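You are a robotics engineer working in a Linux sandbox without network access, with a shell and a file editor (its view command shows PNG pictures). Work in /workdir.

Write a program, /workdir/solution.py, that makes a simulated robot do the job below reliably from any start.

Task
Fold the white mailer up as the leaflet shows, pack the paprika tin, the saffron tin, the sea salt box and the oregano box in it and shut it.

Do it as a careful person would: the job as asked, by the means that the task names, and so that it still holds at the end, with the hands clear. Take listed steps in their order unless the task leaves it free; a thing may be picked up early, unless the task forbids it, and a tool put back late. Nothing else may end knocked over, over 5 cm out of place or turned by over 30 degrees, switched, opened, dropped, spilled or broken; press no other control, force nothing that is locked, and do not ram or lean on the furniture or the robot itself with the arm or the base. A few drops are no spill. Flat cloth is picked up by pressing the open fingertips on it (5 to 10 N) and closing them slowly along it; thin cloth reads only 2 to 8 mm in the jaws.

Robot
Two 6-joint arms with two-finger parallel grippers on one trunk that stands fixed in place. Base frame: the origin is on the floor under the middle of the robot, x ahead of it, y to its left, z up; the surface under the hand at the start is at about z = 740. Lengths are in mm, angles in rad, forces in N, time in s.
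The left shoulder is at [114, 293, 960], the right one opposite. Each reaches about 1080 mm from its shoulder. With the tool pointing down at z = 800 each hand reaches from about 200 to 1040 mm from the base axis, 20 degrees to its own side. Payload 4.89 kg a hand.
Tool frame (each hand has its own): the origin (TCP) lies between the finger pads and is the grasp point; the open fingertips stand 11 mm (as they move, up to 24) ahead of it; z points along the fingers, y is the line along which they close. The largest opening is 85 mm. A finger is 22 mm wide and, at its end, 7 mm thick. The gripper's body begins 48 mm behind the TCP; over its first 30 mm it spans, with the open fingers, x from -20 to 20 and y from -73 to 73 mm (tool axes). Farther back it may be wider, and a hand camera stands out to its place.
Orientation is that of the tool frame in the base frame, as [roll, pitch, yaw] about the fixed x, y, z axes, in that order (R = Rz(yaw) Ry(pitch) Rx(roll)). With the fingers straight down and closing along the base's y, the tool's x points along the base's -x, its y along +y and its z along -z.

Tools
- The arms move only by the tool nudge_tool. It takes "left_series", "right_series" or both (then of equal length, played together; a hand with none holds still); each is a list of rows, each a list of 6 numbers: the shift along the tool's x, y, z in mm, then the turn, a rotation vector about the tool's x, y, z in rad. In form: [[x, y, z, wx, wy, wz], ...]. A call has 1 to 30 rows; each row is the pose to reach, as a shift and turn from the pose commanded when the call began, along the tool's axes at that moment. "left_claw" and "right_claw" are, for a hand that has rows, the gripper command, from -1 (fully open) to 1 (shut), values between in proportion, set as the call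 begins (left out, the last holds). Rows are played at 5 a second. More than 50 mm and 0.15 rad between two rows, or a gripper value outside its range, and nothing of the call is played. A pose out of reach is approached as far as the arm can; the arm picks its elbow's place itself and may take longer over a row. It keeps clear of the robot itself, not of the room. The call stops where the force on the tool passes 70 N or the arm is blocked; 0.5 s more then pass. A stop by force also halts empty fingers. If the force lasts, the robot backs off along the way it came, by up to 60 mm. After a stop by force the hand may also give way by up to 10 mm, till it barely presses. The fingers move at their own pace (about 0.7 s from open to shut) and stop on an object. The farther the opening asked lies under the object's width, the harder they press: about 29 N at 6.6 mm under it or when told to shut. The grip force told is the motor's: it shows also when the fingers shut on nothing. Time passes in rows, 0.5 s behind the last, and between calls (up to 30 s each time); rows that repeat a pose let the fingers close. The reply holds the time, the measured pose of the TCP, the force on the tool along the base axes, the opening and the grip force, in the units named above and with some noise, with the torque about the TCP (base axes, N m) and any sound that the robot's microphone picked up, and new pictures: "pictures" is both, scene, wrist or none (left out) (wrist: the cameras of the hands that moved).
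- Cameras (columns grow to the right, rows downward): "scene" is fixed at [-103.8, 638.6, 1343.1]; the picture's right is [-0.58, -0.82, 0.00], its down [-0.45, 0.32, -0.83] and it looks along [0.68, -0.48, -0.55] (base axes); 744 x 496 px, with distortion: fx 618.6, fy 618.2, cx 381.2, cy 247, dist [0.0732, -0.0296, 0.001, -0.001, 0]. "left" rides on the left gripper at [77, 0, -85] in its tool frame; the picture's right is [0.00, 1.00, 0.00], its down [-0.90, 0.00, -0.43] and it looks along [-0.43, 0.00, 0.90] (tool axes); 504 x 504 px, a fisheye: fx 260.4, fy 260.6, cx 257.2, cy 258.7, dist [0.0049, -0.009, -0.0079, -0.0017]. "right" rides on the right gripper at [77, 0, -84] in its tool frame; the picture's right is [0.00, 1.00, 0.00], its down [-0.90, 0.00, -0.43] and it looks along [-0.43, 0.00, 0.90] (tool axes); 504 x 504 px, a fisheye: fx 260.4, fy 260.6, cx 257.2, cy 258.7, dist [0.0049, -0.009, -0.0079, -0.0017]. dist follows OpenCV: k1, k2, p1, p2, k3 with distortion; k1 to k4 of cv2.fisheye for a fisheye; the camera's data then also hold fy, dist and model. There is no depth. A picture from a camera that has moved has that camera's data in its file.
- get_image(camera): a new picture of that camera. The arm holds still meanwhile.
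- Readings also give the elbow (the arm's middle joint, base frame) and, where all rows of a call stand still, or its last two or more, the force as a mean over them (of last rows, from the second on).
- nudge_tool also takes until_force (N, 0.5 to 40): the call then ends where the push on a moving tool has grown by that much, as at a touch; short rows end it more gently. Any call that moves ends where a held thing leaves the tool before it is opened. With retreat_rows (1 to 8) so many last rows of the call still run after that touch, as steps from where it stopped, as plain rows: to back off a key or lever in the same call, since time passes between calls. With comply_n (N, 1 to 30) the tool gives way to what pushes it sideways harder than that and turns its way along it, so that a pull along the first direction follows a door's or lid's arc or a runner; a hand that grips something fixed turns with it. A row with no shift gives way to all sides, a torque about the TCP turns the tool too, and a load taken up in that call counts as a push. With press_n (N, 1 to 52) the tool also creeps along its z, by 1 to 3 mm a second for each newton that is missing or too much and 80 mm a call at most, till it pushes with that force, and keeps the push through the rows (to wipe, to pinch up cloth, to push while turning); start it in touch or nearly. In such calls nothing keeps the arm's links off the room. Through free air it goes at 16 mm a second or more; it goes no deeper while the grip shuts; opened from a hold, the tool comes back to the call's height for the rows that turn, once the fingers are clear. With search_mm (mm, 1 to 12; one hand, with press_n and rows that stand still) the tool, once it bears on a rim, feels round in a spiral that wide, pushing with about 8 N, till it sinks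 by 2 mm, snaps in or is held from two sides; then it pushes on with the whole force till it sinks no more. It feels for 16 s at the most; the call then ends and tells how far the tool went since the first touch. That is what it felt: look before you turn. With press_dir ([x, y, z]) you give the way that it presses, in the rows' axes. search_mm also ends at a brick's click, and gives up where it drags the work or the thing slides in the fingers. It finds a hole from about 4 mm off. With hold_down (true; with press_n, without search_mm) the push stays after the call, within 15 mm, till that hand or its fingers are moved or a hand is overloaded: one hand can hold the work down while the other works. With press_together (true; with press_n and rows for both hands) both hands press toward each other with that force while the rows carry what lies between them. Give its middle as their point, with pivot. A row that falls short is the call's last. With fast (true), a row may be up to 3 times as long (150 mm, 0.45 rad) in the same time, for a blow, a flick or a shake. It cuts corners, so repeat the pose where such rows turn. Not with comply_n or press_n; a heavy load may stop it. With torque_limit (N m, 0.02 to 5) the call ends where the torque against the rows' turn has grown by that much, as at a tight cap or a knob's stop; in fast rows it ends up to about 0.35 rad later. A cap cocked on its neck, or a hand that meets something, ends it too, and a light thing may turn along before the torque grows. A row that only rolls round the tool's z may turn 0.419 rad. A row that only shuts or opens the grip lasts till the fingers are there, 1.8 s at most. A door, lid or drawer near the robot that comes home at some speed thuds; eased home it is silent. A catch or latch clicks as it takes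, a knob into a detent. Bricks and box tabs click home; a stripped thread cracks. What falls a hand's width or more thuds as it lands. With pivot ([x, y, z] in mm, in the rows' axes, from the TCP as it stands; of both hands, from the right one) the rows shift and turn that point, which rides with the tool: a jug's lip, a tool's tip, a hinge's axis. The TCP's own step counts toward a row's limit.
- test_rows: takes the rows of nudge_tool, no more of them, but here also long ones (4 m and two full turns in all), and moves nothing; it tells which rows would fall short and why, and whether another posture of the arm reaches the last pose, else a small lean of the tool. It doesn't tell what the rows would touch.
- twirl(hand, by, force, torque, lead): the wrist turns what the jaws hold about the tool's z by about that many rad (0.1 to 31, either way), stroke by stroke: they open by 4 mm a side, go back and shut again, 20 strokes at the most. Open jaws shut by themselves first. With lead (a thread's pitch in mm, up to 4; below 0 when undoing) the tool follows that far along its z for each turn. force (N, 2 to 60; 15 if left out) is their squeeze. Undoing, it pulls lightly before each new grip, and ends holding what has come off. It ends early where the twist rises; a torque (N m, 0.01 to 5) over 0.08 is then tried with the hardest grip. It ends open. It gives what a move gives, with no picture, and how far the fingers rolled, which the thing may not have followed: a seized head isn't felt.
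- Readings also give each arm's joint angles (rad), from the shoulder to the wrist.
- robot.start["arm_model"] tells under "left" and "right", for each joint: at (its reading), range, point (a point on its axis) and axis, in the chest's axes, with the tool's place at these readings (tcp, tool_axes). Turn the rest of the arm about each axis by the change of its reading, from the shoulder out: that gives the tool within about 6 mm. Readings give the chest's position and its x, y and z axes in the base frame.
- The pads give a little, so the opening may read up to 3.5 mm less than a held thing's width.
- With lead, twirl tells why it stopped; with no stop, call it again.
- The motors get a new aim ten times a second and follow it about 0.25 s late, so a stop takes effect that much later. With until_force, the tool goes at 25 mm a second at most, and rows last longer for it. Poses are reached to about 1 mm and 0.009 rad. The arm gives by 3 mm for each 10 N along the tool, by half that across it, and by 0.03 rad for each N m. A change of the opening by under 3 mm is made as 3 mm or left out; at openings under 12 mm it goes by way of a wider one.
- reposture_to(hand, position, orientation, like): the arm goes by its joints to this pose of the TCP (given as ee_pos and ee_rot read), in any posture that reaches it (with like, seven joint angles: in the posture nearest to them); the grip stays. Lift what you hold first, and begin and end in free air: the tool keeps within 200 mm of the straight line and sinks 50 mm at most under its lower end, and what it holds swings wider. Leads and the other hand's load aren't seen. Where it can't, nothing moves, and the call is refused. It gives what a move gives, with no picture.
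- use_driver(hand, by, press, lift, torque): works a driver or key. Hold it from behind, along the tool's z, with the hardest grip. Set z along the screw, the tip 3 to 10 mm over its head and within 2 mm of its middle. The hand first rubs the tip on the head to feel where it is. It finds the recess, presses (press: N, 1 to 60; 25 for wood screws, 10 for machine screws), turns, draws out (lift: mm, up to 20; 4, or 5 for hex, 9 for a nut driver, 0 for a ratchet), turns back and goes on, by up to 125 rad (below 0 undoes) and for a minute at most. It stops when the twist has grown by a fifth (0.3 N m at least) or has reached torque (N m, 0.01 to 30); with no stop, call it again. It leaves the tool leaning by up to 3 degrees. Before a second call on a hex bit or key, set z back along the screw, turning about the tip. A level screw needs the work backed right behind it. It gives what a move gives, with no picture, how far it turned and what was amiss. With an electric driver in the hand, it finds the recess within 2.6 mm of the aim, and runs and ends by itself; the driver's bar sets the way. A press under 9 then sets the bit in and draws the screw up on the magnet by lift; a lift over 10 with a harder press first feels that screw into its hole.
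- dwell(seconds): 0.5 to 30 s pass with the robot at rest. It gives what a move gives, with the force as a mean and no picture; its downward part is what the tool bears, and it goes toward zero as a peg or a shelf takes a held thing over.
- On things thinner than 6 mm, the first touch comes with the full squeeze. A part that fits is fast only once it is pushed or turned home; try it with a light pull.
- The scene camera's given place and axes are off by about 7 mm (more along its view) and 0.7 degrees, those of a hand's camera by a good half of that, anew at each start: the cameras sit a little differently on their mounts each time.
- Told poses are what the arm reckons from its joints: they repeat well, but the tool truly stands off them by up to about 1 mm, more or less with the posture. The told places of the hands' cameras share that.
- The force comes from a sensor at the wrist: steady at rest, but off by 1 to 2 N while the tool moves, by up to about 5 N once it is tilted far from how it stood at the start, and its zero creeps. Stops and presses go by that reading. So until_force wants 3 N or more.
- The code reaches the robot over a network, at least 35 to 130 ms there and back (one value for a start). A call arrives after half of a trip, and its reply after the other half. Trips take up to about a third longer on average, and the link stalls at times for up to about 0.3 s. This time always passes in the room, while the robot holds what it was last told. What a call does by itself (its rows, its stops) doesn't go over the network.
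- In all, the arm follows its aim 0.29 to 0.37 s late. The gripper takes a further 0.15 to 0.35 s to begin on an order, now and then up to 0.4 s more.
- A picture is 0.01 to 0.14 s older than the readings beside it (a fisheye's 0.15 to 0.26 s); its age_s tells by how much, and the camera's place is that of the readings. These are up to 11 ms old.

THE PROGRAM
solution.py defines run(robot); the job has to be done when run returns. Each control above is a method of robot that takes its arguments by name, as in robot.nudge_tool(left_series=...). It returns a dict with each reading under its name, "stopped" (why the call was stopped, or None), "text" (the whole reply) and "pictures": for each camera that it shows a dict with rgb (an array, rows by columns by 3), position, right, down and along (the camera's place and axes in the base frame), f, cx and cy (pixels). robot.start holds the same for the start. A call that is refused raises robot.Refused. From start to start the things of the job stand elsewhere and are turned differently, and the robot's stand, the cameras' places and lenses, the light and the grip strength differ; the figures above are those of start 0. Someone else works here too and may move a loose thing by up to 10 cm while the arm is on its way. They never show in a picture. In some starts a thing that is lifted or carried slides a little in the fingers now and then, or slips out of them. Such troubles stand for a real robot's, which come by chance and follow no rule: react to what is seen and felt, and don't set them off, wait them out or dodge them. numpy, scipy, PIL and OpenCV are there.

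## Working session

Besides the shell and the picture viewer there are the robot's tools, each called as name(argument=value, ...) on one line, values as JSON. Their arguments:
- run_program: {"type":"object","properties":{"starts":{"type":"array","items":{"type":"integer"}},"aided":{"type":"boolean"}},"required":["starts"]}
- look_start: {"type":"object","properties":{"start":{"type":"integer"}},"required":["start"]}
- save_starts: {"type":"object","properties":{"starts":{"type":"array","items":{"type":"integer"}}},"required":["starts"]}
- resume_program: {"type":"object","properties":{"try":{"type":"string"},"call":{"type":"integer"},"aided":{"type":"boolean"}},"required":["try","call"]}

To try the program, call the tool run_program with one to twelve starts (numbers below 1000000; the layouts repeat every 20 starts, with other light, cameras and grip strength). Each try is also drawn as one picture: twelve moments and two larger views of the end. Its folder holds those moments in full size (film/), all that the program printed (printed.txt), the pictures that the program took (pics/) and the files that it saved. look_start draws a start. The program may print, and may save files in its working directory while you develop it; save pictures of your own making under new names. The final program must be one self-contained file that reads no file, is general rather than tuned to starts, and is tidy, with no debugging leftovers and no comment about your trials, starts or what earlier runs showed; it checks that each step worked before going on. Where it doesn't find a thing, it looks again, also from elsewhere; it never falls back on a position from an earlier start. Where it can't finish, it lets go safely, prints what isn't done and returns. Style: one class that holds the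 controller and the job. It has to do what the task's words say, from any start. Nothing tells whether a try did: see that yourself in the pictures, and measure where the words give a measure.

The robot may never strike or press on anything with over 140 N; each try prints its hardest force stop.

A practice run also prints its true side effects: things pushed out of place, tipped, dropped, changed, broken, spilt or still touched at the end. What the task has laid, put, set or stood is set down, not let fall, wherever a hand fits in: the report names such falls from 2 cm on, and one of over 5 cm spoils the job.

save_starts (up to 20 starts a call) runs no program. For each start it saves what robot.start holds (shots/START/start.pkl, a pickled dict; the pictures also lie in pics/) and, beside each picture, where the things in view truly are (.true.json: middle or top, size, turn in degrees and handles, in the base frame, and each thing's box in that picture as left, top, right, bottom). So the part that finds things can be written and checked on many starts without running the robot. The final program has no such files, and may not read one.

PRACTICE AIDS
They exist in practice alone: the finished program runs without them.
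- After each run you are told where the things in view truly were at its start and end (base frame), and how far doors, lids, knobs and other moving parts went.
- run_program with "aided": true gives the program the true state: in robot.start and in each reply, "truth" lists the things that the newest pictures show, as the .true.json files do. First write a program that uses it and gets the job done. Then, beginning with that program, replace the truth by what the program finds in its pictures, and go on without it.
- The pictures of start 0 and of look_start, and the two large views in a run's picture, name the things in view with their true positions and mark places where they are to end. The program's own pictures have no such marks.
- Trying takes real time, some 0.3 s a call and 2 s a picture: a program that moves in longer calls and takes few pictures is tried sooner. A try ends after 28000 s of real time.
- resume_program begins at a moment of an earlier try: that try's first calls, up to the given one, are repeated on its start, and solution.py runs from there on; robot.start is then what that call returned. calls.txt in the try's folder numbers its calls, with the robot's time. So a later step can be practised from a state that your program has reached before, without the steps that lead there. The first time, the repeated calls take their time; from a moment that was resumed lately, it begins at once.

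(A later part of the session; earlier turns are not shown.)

```bash
cd /workdir && wc -l src/*.py && cat src/a_head.py src/b_move.py
```

```text
  221 src/a_head.py
  142 src/b_move.py
  255 src/c_see.py
   96 src/d_survey.py
  234 src/e_things.py
  248 src/f_fold.py
  171 src/g_shut.py
   32 src/h_work.py
  100 src/z_dev.py
 1499 total
"""Folds a roll-end mailer from its flat blank, packs four things in it and shuts it.

Lengths are in mm and angles in degrees. Two frames are used, both with z = 0 on the table top:
  table frame: u to the robot's right, v ahead of it;
  box frame:   origin in the middle of the mailer's floor, u along its front wall, v toward its lid.
A pose is (point between the fingertips, tool axes as columns). A hand is named by the sign of u on its side.
"""
import re

import cv2
import numpy as np
from scipy.ndimage import distance_transform_edt, map_coordinates
from scipy.optimize import least_squares
from scipy.spatial.transform import Rotation

LEFT, RIGHT = -1, 1
HANDS = (LEFT, RIGHT)
NAME = {LEFT: 'left', RIGHT: 'right'}
TABLE_Z = 740.0
TABLE = np.zeros(3)                 # a frame is given as (u, v, turn) in the table frame
UP = np.array([0.0, 0.0, 1.0])
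CARD = 2.7                          # thickness of the board; creases turn about its middle
GRIP_HEIGHT = 8.0                   # of the fingertips over the underside of a thing that they take
PALE = np.array([-0.5, 0.5, 0.5], np.float32)   # a mix of r, g, b that sets white board, also in shade, off from wood
MAP_STEP = 4.0
MAP = np.stack(np.meshgrid(np.arange(-640, 640, MAP_STEP), np.arange(120, 1120, MAP_STEP), indexing='ij'), -1)

# name: length, width, height, and its place in the box (u, layer), in packing order
THINGS = {
    'paprika tin': (64, 40, 19, -26, 0),
    'saffron tin': (52, 36, 17, 29, 0),
    'sea salt box': (62, 40, 19, 29, 1),
    'oregano box': (64, 40, 18, -26, 1),
}


def blank_panels():
    """name: (parent, point on the crease, outward direction, convex outline), all in the flat blank."""
    panels = {
        'floor': (None, None, None, [(-88.3, -51.5), (88.3, -51.5), (88.3, 51.5), (-88.3, 51.5)]),
        'front': ('floor', (0, -51.5), (0, -1), [(-85, -51.5), (-85, -104.7), (85, -104.7), (85, -51.5)]),
        'back': ('floor', (0, 51.5), (0, 1), [(-85, 51.5), (-85, 104.6), (85, 104.6), (85, 51.5)]),
        'lid': ('back', (0, 104.6), (0, 1), [(-77, 104.6), (-77, 204.2), (77, 204.2), (77, 104.6)]),
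        'flap': ('lid', (0, 204.2), (0, 1), [(-72.7, 204.2), (-72.7, 234), (-67.5, 246.5), (-55, 251.7),
                                             (55, 251.7), (67.5, 246.5), (72.7, 234), (72.7, 204.2)]),
    }
    ear = [(85, 54.3), (128, 54.3), (132.6, 58.5), (132.6, 86.9), (107.5, 101.2), (85, 102.5)]
    for s in HANDS:
        for name, parent, outline in (
                ('outer', 'floor', [(88.3, -53.1), (141.2, -53.1), (141.2, 53.1), (88.3, 53.1)]),
                ('top', ('outer', s), [(141.2, -51), (148, -49), (148, 49), (141.2, 51)]),
                ('inner', ('top', s), [(148, -49), (199.6, -46.1), (199.6, 46.1), (148, 49)]),
                ('back ear', 'back', ear),
                ('front ear', 'front', [(u, -v) for u, v in ear]),
                ('wing', 'lid', [(77, 107), (100, 117.5), (113, 132), (121.2, 150), (121.2, 182.5), (77, 197.7)])):
            panels[name, s] = (parent, (s * outline[0][0], 0), (s, 0), [(s * u, v) for u, v in outline])
    return panels


PANELS = blank_panels()
FLAT = {name: 0.0 for name in PANELS}
BALANCE = np.array([0.0, 48.0, 0.0])    # the flat blank's centre of mass
# pairs of opposite inside corners of the blank's outline: two fingertips that stand there cage it
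NOOKS = np.array([[(-s * 132.6, -53.1, 0), (s * u, v, 0)] for s in HANDS for u, v in ((132.6, 53.1), (77, 197.7))])


def sin(a):
    return np.sin(np.radians(a))


def cos(a):
    return np.cos(np.radians(a))


def vec(*xyz):
    return np.array(xyz, float)


def unit(a):
    return a / np.linalg.norm(a, axis=-1, keepdims=True)


def wrap(a, period=360):
    return (a + period / 2) % period - period / 2


def steps(a, b, size):
    """Evenly spaced values from just after a up to b."""
    return np.linspace(a, b, int(abs(b - a) / size) + 2)[1:]


def turn(axis, a):
    k = np.array([[0, -axis[2], axis[1]], [axis[2], 0, -axis[0]], [-axis[1], axis[0], 0]], float)
    return np.eye(3) + sin(a) * k + (1 - cos(a)) * k @ k


def axes(z, y):
    """Tool axes with the fingers along z, closing along y."""
    z, y = vec(*z), vec(*y)
    return np.column_stack([np.cross(y, z), y, z])


def down(spin=0.0, lean_u=0.0, lean_v=0.0):
    """Fingers down and camera toward -v, spun about the vertical, then the wrist leant toward +u and +v."""
    return turn((0, 1, 0), lean_u) @ turn((1, 0, 0), -lean_v) @ turn(UP, spin) @ axes(-UP, (-1, 0, 0))


def way_round(start, end):
    """The rotation vector (rad, tool axes) from one tool attitude to another that does not pass the wrist's stop."""
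    rotvec = Rotation.from_matrix(start.T @ end).as_rotvec()
    a, b = (Rotation.from_matrix(tool @ down().T).as_quat() for tool in (start, end))
    angle = np.linalg.norm(rotvec)
    return rotvec * (1 - 2 * np.pi / angle) if angle > 1.5 and a @ b * a[3] * b[3] < 0 else rotvec


def to_table(frame, points):
    return np.asarray(points, float) @ turn(UP, frame[2]).T + (frame[0], frame[1], 0)


def from_table(frame, points):
    return (np.asarray(points, float) - (frame[0], frame[1], 0)) @ turn(UP, frame[2])


def fold(angles):
    """name: (rotation, shift) that takes each panel from the flat blank to its place at these crease angles."""
    placed = {'floor': (np.eye(3), np.zeros(3))}
    for name, (parent, point, out, _) in PANELS.items():
        if parent:
            rot, shift = placed[parent]
            own, pivot = turn((out[1], -out[0], 0), angles.get(name, 0)), vec(*point, CARD / 2)
            placed[name] = rot @ own, shift + rot @ (pivot - own @ pivot)
    return placed


def on_panel(name, angles, point, tool=np.eye(3)):
    """A pose given in the flat blank, carried along with a panel."""
    rot, shift = fold(angles)[name]
    return rot @ vec(*point) + shift, rot @ tool


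def finger_reach(width):
    """How far the fingertips stand ahead of the TCP at this opening."""
    return np.sqrt(57.5 ** 2 - (width / 2 - 5.7) ** 2) - 33.1


def hand_balls(tip, tool, width):
    """Balls that enclose a hand at this pose: their middles and radii. The first 13 are the gripper's."""
    w, balls = width / 2, [(0, 0, -90, 36)]
    for s in HANDS:
        balls += [(0, s * (w + 6), z, 15) for z in (-5, -17, -29)]
        balls += [(0, s * (w + 15), -47, 22), (0, s * (w / 2 + 42), -70, 22), (0, s * 55, -92, 24)]
    balls = np.array(balls + [(75, 0, -118, 40)] + [(0, 0, z, 58) for z in range(-130, -320, -30)])
    return tip + balls[:, :3] @ tool.T, balls[:, 3]


def rim_points():
    """Points along all panels' outlines in the flat blank: their panels' numbers, places and directions."""
    rims = []
    for number, (name, (_, _, _, outline)) in enumerate(PANELS.items()):
        for a, b in zip(outline, outline[1:] + outline[:1]):
            a, b = vec(*a, 0), vec(*b, 0)
            for k in np.linspace(0, 1, int(np.linalg.norm(b - a) / 4) + 1)[1:-1]:
                p = a + (b - a) * k
                if not (name == 'front' and abs(p[0]) < 13 or name[0] == 'inner' and abs(p[1]) < 12):   # notch, tab
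                    rims.append((number, p, unit(b - a)))
    return tuple(map(np.array, zip(*rims)))


def panel_planes(outline):
    """The planes that bound a panel: their outward normals, their offsets, and which are white (faces and creases)."""
    corners = np.c_[outline, np.zeros(len(outline))]
    normals = unit(np.cross(np.roll(corners, -1, 0) - corners, UP))
    normals *= np.sign(((corners - corners.mean(0)) * normals).sum(1))[:, None]
    beyond = (corners + np.roll(corners, -1, 0) + normals)[:, :2] / 2
    creases = [any(cv2.pointPolygonTest(np.float32(other[3]), tuple(point), False) > 0 for other in PANELS.values())
               for point in beyond]
    return np.vstack([UP, -UP, normals]), np.r_[CARD, 0, (normals * corners).sum(1)], np.r_[True, True, creases]


RIM_PANEL, RIM_POINT, RIM_ALONG = rim_points()
PLANES = [panel_planes(panel[3]) for panel in PANELS.values()]


def place_rims(angles, numbers, flat):
    rots, shifts = map(np.array, zip(*fold(angles).values()))
    return np.einsum('nij,nj->ni', rots[numbers], flat) + shifts[numbers]


def cell(points):
    """The map's cells under these points, as an index."""
    index = np.round((np.asarray(points)[..., :2] - MAP[0, 0]) / MAP_STEP).astype(int)
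    index = np.clip(index, 0, np.array(MAP.shape[:2]) - 1)
    return index[..., 0], index[..., 1]


def blobs(mask):
    """The convex outlines of a mask's patches, in cells, the largest first."""
    outlines = cv2.findContours(mask.astype(np.uint8), cv2.RETR_EXTERNAL, cv2.CHAIN_APPROX_SIMPLE)[0]
    return sorted((cv2.convexHull(outline) for outline in outlines), key=cv2.contourArea, reverse=True)


def patch(frame, half_u, half_v):
    """The map's cells that a rectangle covers."""
    local = (MAP - frame[:2]) @ turn(UP, frame[2])[:2, :2]
    return (abs(local[..., 0]) <= half_u) & (abs(local[..., 1]) <= half_v)


def overlap(a, size_a, b, size_b):
    """Whether two rectangles overlap, each given by its frame and its size along u and v."""
    first, second = (((float(f[0]), float(f[1])), tuple(map(float, size)), float(f[2])) for f, size in ((a, size_a), (b, size_b)))
    return cv2.rotatedRectangleIntersection(first, second)[0] != cv2.INTERSECT_NONE


def distance_to(mask):
    return distance_transform_edt(~mask) * MAP_STEP if mask.any() else np.full(mask.shape, 1e3)


class Trouble(Exception):
    """A step did not work."""


class MailerJob:
    def __init__(self, robot):
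        self.robot = robot
        self.reply = robot.start
        self.tcp, self.tool, self.width = {}, {}, {}        # as last commanded, in the table frame
        for hand in HANDS:
            self.take_measured(hand)
            self.width[hand] = min(85.0, self.opening(hand))
        self.mount = {hand: np.zeros(6) for hand in HANDS}  # each camera's turn (rad) and shift on its mount
        self.white = {hand: np.full(3, 200.0) for hand in HANDS}
        self.box = TABLE.copy()
        self.angles = dict(FLAT)
        self.loose = set()                                  # the creases that are neither flat nor locked
        self.on_table = self.to_leaflet = None              # maps of the distance to the table's edge and to the leaflet
        self.things = {}                                    # name: (u, v, turn of its long side), table frame
        self.packed = []
        self.laden = None                                   # the hand that holds a thing

    # ------------------------------------------------------------------ readings and moves

    @staticmethod
    def from_base(v, point=False):
        return vec(-v[1], v[0], v[2] - (TABLE_Z if point else 0))

    def measured(self, hand):
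        rot = Rotation.from_euler('xyz', self.reply[NAME[hand] + '_ee_rot']).as_matrix()
        return self.from_base(self.reply[NAME[hand] + '_ee_pos'], True), turn(UP, 90) @ rot

    def take_measured(self, hand):
        self.tcp[hand], self.tool[hand] = self.measured(hand)

    def nudge_box(self, u, v):
        """Notes that the mailer has been pushed along its own axes."""
        self.box = np.r_[to_table(self.box, (u, v, 0))[:2], self.box[2]]

    def opening(self, hand):
        return self.reply[NAME[hand] + '_width']

    def force(self, hand):
        """The force on the tool, in the box frame."""
        force = self.reply.get(NAME[hand] + '_mean force', self.reply[NAME[hand] + '_force'])
        return self.from_base(force) @ turn(UP, self.box[2])

    def tip(self, hand):
        """Where the fingertips are, in the box frame."""
        tcp, tool = self.measured(hand)
        return from_table(self.box, tcp + tool[:, 2] * finger_reach(self.opening(hand)))

    def pose(self, hand, frame=None):
        """The pose last commanded."""
        frame = self.box if frame is None else frame
        tip = self.tcp[hand] + self.tool[hand][:, 2] * finger_reach(self.width[hand])
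        return from_table(frame, tip), turn(UP, -frame[2]) @ self.tool[hand]

    def plan_rows(self, ways, frame, step, rest):
        """TCP poses, as many for each hand, that lead through the hands' ways in even steps."""
        legs = max(len(way) for way in ways.values())
        rows = {hand: [(self.tcp[hand], self.tool[hand])] for hand in ways}
        for i in range(legs):
            goals = {}
            for hand, way in ways.items():
                tip, tool = way[min(i, len(way) - 1)]
                tool = turn(UP, frame[2]) @ tool
                p, r = rows[hand][-1]
                shift = to_table(frame, tip) - tool[:, 2] * finger_reach(self.width[hand]) - p
                goals[hand] = p, r, shift, way_round(r, tool)
            n = max(int(max(np.linalg.norm(d) / step, np.linalg.norm(w) / 0.12)) + 1 for _, _, d, w in goals.values())
            for hand, (p, r, d, w) in goals.items():
                rows[hand] += [(p + d * k / n, r @ Rotation.from_rotvec(w * k / n).as_matrix()) for k in range(1, n + 1)]
        return {hand: way[1:] + way[-1:] * rest for hand, way in rows.items()}

    def play(self, ways, width=None, frame=None, step=30.0, rest=1, carrying=False, **options):
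        """Moves the hands along their ways (hand: pose or list of poses). Tells whether a touch or a slip ended it."""
        ways = {hand: way if isinstance(way, list) else [way] for hand, way in ways.items()}
        if width is not None:
            for hand in ways:
                self.width[hand] = width
                options[NAME[hand] + '_claw'] = float(1 - 2 * width / 85)
        rows = self.plan_rows(ways, self.box if frame is None else frame, step, rest)
        done, total = 0, len(next(iter(rows.values())))
        while done < total:
            for hand, way in rows.items():
                p0, r0 = self.tcp[hand], self.tool[hand]
                options[NAME[hand] + '_series'] = [
                    np.r_[r0.T @ (p - p0), Rotation.from_matrix(r0.T @ r).as_rotvec()].tolist() for p, r in way[done:done + 30]]
            try:
                self.reply = self.robot.nudge_tool(**options)
            except self.robot.Refused as refusal:
                raise Trouble(f'a move was refused: {refusal}')
            stop = self.reply['stopped'] or ('out of reach' in self.reply['text'] and 'a pose was out of reach')
            for hand, way in rows.items():
                self.tcp[hand], self.tool[hand] = way[min(done + 30, total) - 1]
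                if stop or 'press_n' in options:
                    self.take_measured(hand)
            if not stop:
                done += 30
            elif 'as much as was asked' in stop or (carrying and 'held thing' in stop):
                return True
            elif 'held thing' in stop and (row := re.search(r'row (\d+)', stop)):
                done += int(row.group(1))       # a panel has sprung out of the fingers, which does no harm
            else:
                raise Trouble(f'the arm was stopped: {stop}')
        return False

    def move(self, hand, way, width=None, **options):
        return self.play({hand: way}, width, **options)

    def shift(self, hand, by, width=None, **options):
        tip, tool = self.pose(hand)
        return self.move(hand, (tip + by, tool), width, **options)

    def grip(self, hand, width, rest=4):
        """Sets the opening; the fingertips keep their depth."""
        self.shift(hand, 0, width, rest=rest)

    def lower(self, hand, depth, force=4.0, step=1.5):
        """Lowers the hand till it touches something, and tells whether it did."""
        return self.shift(hand, -UP * depth, step=step, until_force=force)

    def press(self, hand, force, rest=6, **options):
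        tip, tool = self.pose(hand)
        self.move(hand, (tip, tool), rest=rest, press_n=force, press_dir=(-UP @ tool).tolist(), **options)

    def hold(self, hand, point, tool, force):
        """Keeps the mailer pressed to the table with shut fingers, and has the other hand see that they are in place."""
        point = vec(*point)
        for _ in range(3):
            self.move(hand, [(vec(*point[:2], z), tool) for z in (120, 70)], 0)
            if not self.move(hand, (point + UP * 8, tool), step=5, until_force=8) and self.lower(hand, 16):
                self.press(hand, force, rest=8, hold_down=True)
                self.look([-hand])
                if np.linalg.norm(self.tip(hand)[:2] - point[:2]) < 12:
                    return
            self.release(hand, 90)
            self.look(HANDS)
        raise Trouble('the mailer could not be held down')

    def release(self, hand, height=40):
        """Ends a push straight upward, so that the mailer is not dragged."""
        self.shift(hand, UP * height, step=10, rest=2)
        self.take_measured(hand)
```

```bash
cd /workdir && cat src/f_fold.py src/g_shut.py
```

```text
    # ------------------------------------------------------------------ folding the tray

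    def prise(self, hand, pivot, out, length, preload, angle):
        """Presses a fingertip against the cut edge of a flat panel and lifts the edge by friction."""
        pivot, out = vec(*pivot, 0), vec(*out, 0)
        tool = down(np.degrees(np.arctan2(out[0], -out[1])))
        beside = pivot + out * (length + 17)
        self.move(hand, [(beside + UP * z, tool) for z in (110, 40, 5)], 0, rest=2)
        idle = self.force(hand)
        if not self.lower(hand, 9, force=3, step=0.7):
            raise Trouble('no table was felt beside the mailer')
        start, lead = self.pose(hand)[0] - out * 6 - UP * 0.3, preload * 0.3
        self.move(hand, [(start + out * 5, tool), (start - out * lead, tool)], step=3, rest=2)
        for _ in range(5):
            missing = preload - (self.force(hand) - idle) @ out
            if -2.5 < missing < 1.5:
                break
            more = np.clip(missing * 0.35, -3, 3)
            lead += more
            self.shift(hand, -out * more, step=2, rest=2)
        crept = (self.tip(hand) - start) @ out
        hinge = start + out * (crept - length)

        def at(a):
            radius = length - lead - crept - preload / 10 * min(1, a / 20)      # makes up for what the blank gives
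            return hinge + out * (radius * cos(a) + CARD / 2 * sin(a)) + UP * radius * sin(a), tool

        rises = np.r_[1, 2.5, 4.5, 7, 10, np.arange(14, np.radians(angle) * length, 6)]
        self.move(hand, [at(a) for a in np.r_[np.degrees(rises / length), angle]], rest=2)
        self.move(hand, (hinge + out * (length + 8) + UP * length * 0.6, tool), step=6)
        self.nudge_box(*out[:2] * crept)

    def push_over(self, hand, pivot, out, length, angle, twice=False):
        """Gets a fingertip under a lifted panel and folds it well past upright, so that it springs back to standing."""
        pivot, out = vec(*pivot, 0.5), vec(*out, 0)
        tool = down(np.degrees(np.arctan2(out[0], -out[1])))

        def at(a):
            if a > 90:
                return pivot + out * (11 + (length - 11) * cos(a) + CARD / 2 * sin(a)) + UP * ((length - 11) * sin(a) - CARD * cos(a)), tool
            radius = length - np.interp(a, (50, 85), (2, 0))
            return pivot + out * (11 + radius * cos(a) + CARD / 2 * sin(a)) + UP * max(0, radius * sin(a) - 11), tool

        beside = pivot + out * (length + 15)
        height = max(self.pose(hand)[0][2], 30)
        self.move(hand, [(beside + UP * height, tool), (beside + UP * 3, tool)] + [at(a) for a in steps(12, angle, 6)], 0,
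                  rest=20 if twice else 2)
        if twice:
            self.move(hand, [at(a) for a in np.r_[steps(angle, 95, 6), steps(95, angle, 6)]], rest=20)
        way = [at(a) for a in steps(angle, 0.58 * angle - 15, 6)]
        self.move(hand, way + [(way[-1][0] + out * 8 + UP * 70, tool)])

    def stand_up(self, name, pivot, out, length, preload, angle, enough, twice=False):
        for harder in (1, 1.2, 1.4, 1.2):
            if self.angles[name] < 15:
                self.prise(RIGHT, pivot, out, length, preload * harder, 50)
            self.push_over(RIGHT, pivot, out, length, angle, twice)
            self.look([RIGHT], {name: 0.58 * angle}, {name: (0, 92)})
            if self.angles[name] > enough:
                return
        raise Trouble(f'a panel would not stand up: {name}')

    def fold_front(self):
        self.stand_up('front', (12, -51.5), (0, -1), 53.2, 20, 135, 66, twice=True)

    def crank_back(self):
        """Pinches the back wall's raised ear and turns the wall up by it."""
        ear = ('back ear', RIGHT)
        wall0, ear0 = self.angles['back'], self.angles[ear]
        tool = axes((-cos(40), -sin(40), 0), UP)

        def at(wall, back=0):
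            swing = np.interp(wall, (20, 90, 135), (ear0, 0, -12)) if wall0 < 20 else np.interp(wall, (wall0, 135), (ear0, -12))
            return on_panel(ear, {'back': wall, ear: swing}, vec(106, 76, CARD / 2) - tool[:, 2] * back, tool)

        self.move(RIGHT, [at(wall0, 120), at(wall0, 50)], 22)
        self.move(RIGHT, at(wall0), step=12)
        self.grip(RIGHT, 0, rest=5)
        self.move(RIGHT, [at(a) for a in steps(wall0, 134, 6)], rest=20)
        self.move(RIGHT, [at(a) for a in np.r_[steps(134, 95, 6), steps(95, 134, 6)]], rest=20)
        self.move(RIGHT, [at(a) for a in steps(134, 82, 6)])
        self.grip(RIGHT, 22)
        self.move(RIGHT, [at(82, 60), at(82, 130)])

    def fold_back(self):
        ear = ('back ear', RIGHT)
        for _ in range(3):
            if self.angles['back'] < 20 and self.angles[ear] < 50:
                self.stand_up(ear, (85, 72), (1, 0), 47.6, 8, 130, 50)
            self.release(LEFT)
            self.hold(LEFT, (-15, -28, 4), down(0, -10, 0), 30)
            self.crank_back()
            self.look([RIGHT], {'back': 73, 'lid': -29, ear: 8}, {'back': (0, 90), 'lid': (-50, 2), ear: (0, 72)})
            if self.angles['back'] > 60:
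                return
        raise Trouble('the back wall would not stand up')

    def turn_ear(self, s, wall):
        """Pushes an ear in and far past square, so that it springs back to about square."""
        name, side, rest = (wall + ' ear', s), 1 if wall == 'back' else -1, self.angles[wall]

        def at(a, gap=0):
            tool = down(0, s * np.interp(a, (0, 150), (45, 25)), np.interp(a, (20, 110), (0, -18 * (side > 0))))
            spot = s * np.interp(a, (0, 80, 152), (119, 111, 126)), side * np.interp(a, (0, 80), (71, 67)), 0
            point, panel = on_panel(name, {wall: np.interp(a, (0, 60), (rest, 86)), name: a}, spot)
            away = -panel[:, 2]
            return point + away * (gap + 11 * abs(away @ tool[:, 0]) + 7 * abs(away @ tool[:, 1])), tool

        point, tool = at(0, 14)
        self.move(s, [(point + offset, tool) for offset in ((s * 55, -side * 20, 110), (s * 45, 0, 60), (s * 25, 0, 0), (0, 0, 0))], 0)
        self.move(s, [at(a) for a in np.linspace(0, 152, 16)], rest=8)
        way = [at(a, 8) for a in range(142, 69, -10)]
        self.move(s, way + [(way[-1][0] + (s * 35, 0, 50), way[-1][1])])

    def fold_ears(self, s):
        walls = ['back', 'front']
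        for _ in range(3):
            for wall in walls:
                self.turn_ear(s, wall)
            ears = [(wall + ' ear', s) for wall in walls]
            self.look([s], dict.fromkeys(ears, 79), dict.fromkeys(ears, (0, 100)))
            walls = [wall for wall in walls if self.angles[wall + ' ear', s] < 62]
            if not walls:
                return
        raise Trouble(f'the {NAME[s]} ears would not stay in')

    @staticmethod
    def jaws(s, u, z, lean, width):
        """The pose of open jaws at a side wall that puts the outer finger's tip at (u, z)."""
        return vec(s * (u - width / 2 * cos(lean)), 0, z + width / 2 * sin(lean)), down(0, s * lean)

    def lift_side(self, s):
        """Lifts the end of a side strip, gets a finger under it and creases it so that it stays half up."""
        outer, top, inner = ('outer', s), ('top', s), ('inner', s)

        def at(a):
            return self.jaws(s, 88.3 + 97.5 * cos(a), CARD / 2 + 97.5 * sin(a), 50, 44)

        def end_height():
            return on_panel(inner, self.angles, (s * 199.6, 0, 0))[0][2]

        for preload in (11, 13, 15, 9, 13):
            if end_height() < 7.5:
                self.prise(s, (s * 144.6, 0), (s, 0), 57.7, preload, 45)
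                self.shift(s, (s * 10, 0, 60))
                self.look([s], {inner: 10, top: 3}, {inner: (0, 28)})
            if end_height() >= 7.5:
                self.move(s, [self.jaws(s, u, z, 50, 44) for u, z in ((230, 130), (222, 40), (212, 6.5))], 44)
                self.move(s, self.jaws(s, 186, 6.5, 50, 44), step=5)
                self.move(s, [at(a) for a in steps(0, 100, 6)], rest=8)
                self.move(s, [at(a) for a in steps(100, 55, 10)] + [self.jaws(s, 215, z, 50, 44) for z in (90, 150)])
                self.look([s], {outer: 43, top: 1, inner: 15}, {outer: (0, 60)})
                if self.angles[outer] > 30:
                    self.loose.discard(inner)
                    return
        raise Trouble(f'the {NAME[s]} side would not lift')

    def draw_walls(self):
        """Squeezes the left ears together, which pulls front and back wall upright, and holds the box down by them."""
        tool = down(-90)
        for _ in range(3):
            self.move(LEFT, [(vec(-110, 0, 140), tool), (vec(-90, 0, 90), tool), (vec(-90, 0, 63), tool)], 60, rest=2)
            if self.lower(LEFT, 16, step=1):
                for width in (50, 40, 30):
                    self.press(LEFT, 7, rest=3)
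                    self.move(LEFT, (vec(-90, 0, self.pose(LEFT)[0][2] - 3.5), tool), width, rest=3)
                self.press(LEFT, 16, hold_down=True)
                self.shift(LEFT, UP * 4.5, 37, rest=4)
                self.look([RIGHT], {'front': 89, 'back': 89}, {'front': (66, 94), 'back': (66, 94), ('outer', LEFT): (8, 50)})
                if all(85.5 < self.angles[wall] < 94 for wall in ('front', 'back')):
                    return
            self.grip(LEFT, 60)
            self.release(LEFT, 60)
            self.look(HANDS, {'front': 75, 'back': 71}, {'front': (60, 90), 'back': (60, 90)})
        raise Trouble('front and back wall could not be drawn upright')

    def roll_side(self, s):
        """Raises the outer wall against the ears, rolls the inner wall over them and squeezes its tab to the slot."""
        def at(a, width):
            radius = np.interp(a, (40, 90), (92, 87))
            return self.jaws(s, 91.3 + radius * cos(a) + width / 2, radius * sin(a) - 1.65 - width * 0.866, 60, width)

        point, tool = at(21, 28)
        self.move(s, [(point + offset, tool) for offset in ((s * 40, 0, 140), (s * 40, 0, 0), (0, 0, 0))], 28)
        self.move(s, [at(a, 28) for a in steps(21, 60, 7)])
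        self.move(s, [at(a, 44) for a in steps(60, 90, 7)], 44)
        self.move(s, [self.jaws(s, 90.3, 46, lean, 44) for lean in (60, 45)], step=6)
        for width in (36, 28):
            self.move(s, self.jaws(s, 90.3, 46, 45, width), width, rest=3)
        self.move(s, [self.jaws(s, 90.3, z, lean, 28) for z, lean in ((46, 30), (44, 15), (40, 5), (33, 0))], step=4)
        self.move(s, [self.jaws(s, 90.3, z, 0, 34) for z in (25, 6)], 34, step=4, rest=2)
        for _ in range(8):
            width = self.opening(s)
            if width < 11:
                break
            self.move(s, self.jaws(s, 90, 6, 0, max(9.5, width - 5)), max(0, width - 7), rest=3)
        self.grip(s, 14, rest=5)
        self.grip(s, 25)
        self.move(s, (vec(s * 85, 0, 72), down()), step=15)

    def seat_side(self, s):
        """Presses the wall's top down, which takes its tab home."""
        self.grip(s, 0, rest=3)
        self.move(s, (vec(s * 82, 0, 62), down()))
        if self.lower(s, 12, step=1):
            self.press(s, 15)
        self.release(s, 60)

    def hold_floor(self, hand, force=30):
        self.hold(hand, (hand * 35, -4, 6), down(hand * 90, hand * 18), force)

    def stand_aside(self, hand):
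        self.release(hand, 60)
        self.stand_by(hand)

    def fold_sides(self):
        self.release(LEFT)
        for s in (RIGHT, LEFT):
            self.hold_floor(-s)
            self.fold_ears(s)
            self.lift_side(s)
            self.stand_aside(-s)

    def lock_side(self, s):
        outer, ears = ('outer', s), [('front ear', s), ('back ear', s)]
        locked = {outer: 89.5, ('top', s): 94.5, ('inner', s): 84.6, **dict.fromkeys(ears + ['front', 'back'], 89.4)}
        before = {name: self.angles[name] for name in locked}
        sprung = [{**before, outer: a, ('top', s): top, ('inner', s): inner}
                  for top, inner in ((57, 30), (57, 50), (1, 15)) for a in range(10, 70, 5)]
        for _ in range(3):
            if s == RIGHT:
                self.look([LEFT])
                self.draw_walls()
            else:
                self.hold_floor(RIGHT, 25)
            self.roll_side(s)
            self.seat_side(s)
            self.stand_aside(-s)
            self.look([s], locked, cases=sprung)
            if self.angles[outer] > 82:
                self.angles.update(locked)
                self.loose -= set(locked)
                return
        raise Trouble(f'the {NAME[s]} side wall would not lock')

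    def lock_sides(self):
        self.lock_side(RIGHT)
        self.lock_side(LEFT)
    # ------------------------------------------------------------------ packing

    def put_in(self, hand, name):
        """Carries a thing low around the open lid, lifts it over the side wall and sets it down in its place."""
        _, width, _, u, layer = THINGS[name]
        level, over = CARD + 18.5 * layer, GRIP_HEIGHT + 69
        tip, tool = self.pose(hand)
        aside = hand * max(hand * tip[0], 225)
        way = [(vec(aside, *tip[1:]), tool)] if tip[1] > 0 else []
        if not self.carry(hand, way + [(vec(hand * 225, 0, tip[2]), down())]):
            return False
        self.glance(-hand)
        if not self.carry(hand, [(vec(*p), down()) for p in ((hand * 165, 0, tip[2]), (hand * 135, 0, over), (u, 0, over))]):
            return False
        if not self.carry(hand, [(vec(u, 0, level + GRIP_HEIGHT + 12), down())], step=10):
            return False
        self.set_down(hand, width, 18)
        return True

    def lies_packed(self, hand, name):
        """Looks into the mailer; tells whether the thing lies in its place."""
        u, layer = THINGS[name][3:]
        seen = self.inspect(hand, name, to_table(self.box, (u, 0, 115)), down(self.box[2]), CARD + 18.5 * layer)
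        if seen is not None:
            self.things[name] = seen
            du, dv, _ = from_table(self.box, (*seen[:2], 0)) - (u, 0, 0)
            return abs(du) < 9 and abs(dv) < 10 and abs(wrap(seen[2] - self.box[2], 180)) < 15
        return False

    def pack(self, name):
        for _ in range(8):
            hand = self.hand_for(name)
            self.stand_by(-hand)
            if self.free_grip(name, lengthwise=False) is None:
                self.park(name, self.around_tray(self.box))
            elif self.pick(hand, name, lengthwise=False):
                if not self.put_in(hand, name):
                    self.let_go(hand, THINGS[name][1] + 6)
                    self.shift(hand, UP * 120)
                if self.lies_packed(hand, name):
                    self.packed.append(name)
                    return
                self.find(name)
        raise Trouble(f'the {name} could not be packed')

    # ------------------------------------------------------------------ shutting

    def crease_wings(self):
        """Pinches both wings and turns them in, then squeezes each against the lid so that it stays square."""
        lid = dict(self.angles)
        now = {s: lid['wing', s] for s in HANDS}

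        def tool(s, slant):
            return axes((-s * cos(slant), -sin(slant), 0), (0, 0, s))

        def pinch(s, a, back=0):
            return on_panel(('wing', s), {**lid, ('wing', s): a}, vec(s * 104, 166, CARD / 2) - tool(s, 80)[:, 2] * back, tool(s, 80))

        def astride(s, u, lift, v=160):
            return on_panel('lid', lid, (s * u, v, CARD / 2 + lift), tool(s, 55))

        def both(way, width=None, **options):
            self.play({s: way(s) for s in HANDS}, width, **options)

        both(lambda s: [(vec(s * 130, 50, 240), down(s * 90)), pinch(s, now[s], 60)], 24)
        both(lambda s: pinch(s, now[s]), step=12)
        both(lambda s: pinch(s, now[s]), 0, rest=5)
        both(lambda s: [pinch(s, a) for a in np.linspace(now[s], 105, 12)[1:]], rest=6)
        both(lambda s: [pinch(s, a) for a in steps(105, 58, 10)])
        both(lambda s: pinch(s, 58), 20, rest=4)
        both(lambda s: pinch(s, 58, 50), step=12)
        both(lambda s: [astride(s, 135, 7, 215), astride(s, 125, 7)], 30)
        both(lambda s: astride(s, 62, 7), step=6)
        for width, lift in ((20, 5), (7, 2)):
            both(lambda s: astride(s, 60, lift), width, rest=8)
        both(lambda s: astride(s, 60, 7), 34, rest=4)
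        both(lambda s: astride(s, 125, 7), step=8)
        both(lambda s: (vec(s * 170, 50, 230), down(s * 90, s * 20, 10)))

    def fold_wings(self):
        wings = [('wing', s) for s in HANDS]
        self.look(HANDS)
        for _ in range(3):
            self.crease_wings()
            self.look(HANDS, dict.fromkeys(wings, 93), dict.fromkeys(wings, (0, 110)))
            if all(self.angles[wing] > 83 for wing in wings):
                self.loose -= set(wings)
                return
        raise Trouble('the wings of the lid would not stay in')

    def crease_flap(self):
        """Pinches the tuck flap and turns it past square."""
        lid, now, tool = self.angles['lid'], self.angles['flap'], axes((0, -1, 0), -UP)

        def at(a, back=0):
            return on_panel('flap', {**self.angles, 'lid': lid - (a - now) / 13.5, 'flap': a}, (-15, 224.2 + back, CARD / 2), tool)

        self.move(LEFT, [(vec(-60, 40, 270), down(-90)), at(now, 70)], 24)
        self.move(LEFT, at(now), step=12)
        self.grip(LEFT, 0, rest=5)
        self.move(LEFT, [at(a) for a in steps(now, 108, 10)], rest=4)
        self.move(LEFT, [at(a) for a in steps(108, 58, 10)])
        self.grip(LEFT, 22)
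        self.move(LEFT, at(58, 55), step=12)

    def fold_flap(self):
        self.hold(RIGHT, (76, -22, 61), down(90, 30), 30)
        for _ in range(3):
            self.crease_flap()
            self.look([LEFT], {'flap': 55}, {'flap': (0, 80)})
            if self.angles['flap'] > 42:
                return
        raise Trouble('the tuck flap would not stay folded')

    @staticmethod
    def finger_on(name, angles, v, lean, width, side, gap=0):
        """The pose of jaws, open along v, whose front (side -1) or rear (side 1) finger bears on a panel's outside."""
        tool = down(-90, 0, lean)
        point, panel = on_panel(name, {'back': 90, **angles}, (0, v, 0))
        away, out = -panel[:, 2], side * vec(0, cos(lean), -sin(lean))
        return point - out * width / 2 + away * (gap - min(0, 7 * out @ away, (14 * out - 8 * tool[:, 2]) @ away)), tool

    def by_flap(self, lid, gap=0):
        """The front finger on the flap draws the lid over."""
        flap = np.interp(lid, (-30, 0, 14, 34), (55, 62, 69, 85))
        return self.finger_on('flap', {'lid': lid, 'flap': flap}, 232, np.interp(lid, (-30, 0, 34), (30, 22, 2)), 44, -1, gap)

    def by_corner(self, lid, width=36, reach=27):
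        """One finger drives the lid while the other keeps the flap bent enough to pass behind the front wall."""
        flap = np.interp(lid, (34, 45, 55, 62, 70), (85, 98, 110, 112, 108))
        along_lid, along_flap = vec(sin(lid), -cos(lid)), vec(-sin(lid + flap), cos(lid + flap))
        front = reach + CARD / 2 * sin(flap / 2) / cos(flap / 2)
        foot = along_lid @ along_flap * front
        span = along_lid * (foot + np.sqrt(foot ** 2 - front ** 2 + width ** 2)) - along_flap * front
        lean = -np.degrees(np.arctan2(span[1], span[0]))
        point, tool = self.finger_on('flap', {'lid': lid, 'flap': flap}, 204.2 + reach, lean, width, -1)
        return point + (0, 5, 0), tool

    def tuck(self):
        """Draws the lid over and leads its flap in behind the front wall, with the other hand behind the box."""
        point, tool = self.by_flap(-30, 15)
        self.move(LEFT, [(vec(-40, 20, 260), down(-90)), (point + (0, -10, 55), tool), (point, tool)], 44)
        self.move(LEFT, [self.by_flap(a) for a in steps(-35, 14, 6)], step=12)
        self.release(RIGHT)
        self.move(RIGHT, self.aim((0, 0, 40), 340, 80, 55))
        self.move(LEFT, [self.by_flap(a) for a in steps(14, 34, 5)], step=8, rest=2)
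        self.angles.update(lid=31, flap=84)
        if not self.measure([self.snap(s) for s in HANDS], {'lid': (-30, 40)}) or self.angles['lid'] < 22:
            raise Trouble('the lid did not come over')
        tool = down(90, 15, 35)
        self.move(RIGHT, [(vec(150, 70, 160), down(90, 25, 10))] + [(vec(*p), tool) for p in ((60, 100, 110), (0, 80, 50), (0, 66, 40))])
        self.move(RIGHT, (vec(0, 53, 40), tool), step=2, rest=2)
        self.nudge_box(0, -3)                                   # it now lies against that finger
        self.move(LEFT, self.by_corner(34), 36, rest=3)
        self.move(LEFT, [self.by_corner(a) for a in steps(34, 69, 4)], step=5)
        self.move(LEFT, [self.finger_on('lid', {'lid': a}, 168.6, lean, 36, 1)
                         for a, lean in ((71, -20), (73, -5), (76, 0), (80, 0), (85, 5), (90, 5))], step=3)
        self.press(LEFT, 8, rest=10)
        home = self.tip(LEFT)[2] < 57.5
        self.release(LEFT, 80)
        self.move(RIGHT, [(vec(0, 85, 55), tool), (vec(60, 100, 130), tool)])
        return home

    def shut(self):
        self.fold_wings()
        self.fold_flap()
        home = self.tuck()
        self.loose.clear()
        self.look(HANDS, {'lid': 91, 'flap': 88}, cases=[{'lid': a, 'flap': b} for a in range(-30, 80, 4) for b in (45, 60, 100)])
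        if not home or self.angles['lid'] < 83:
            raise Trouble('the flap did not go in')
```

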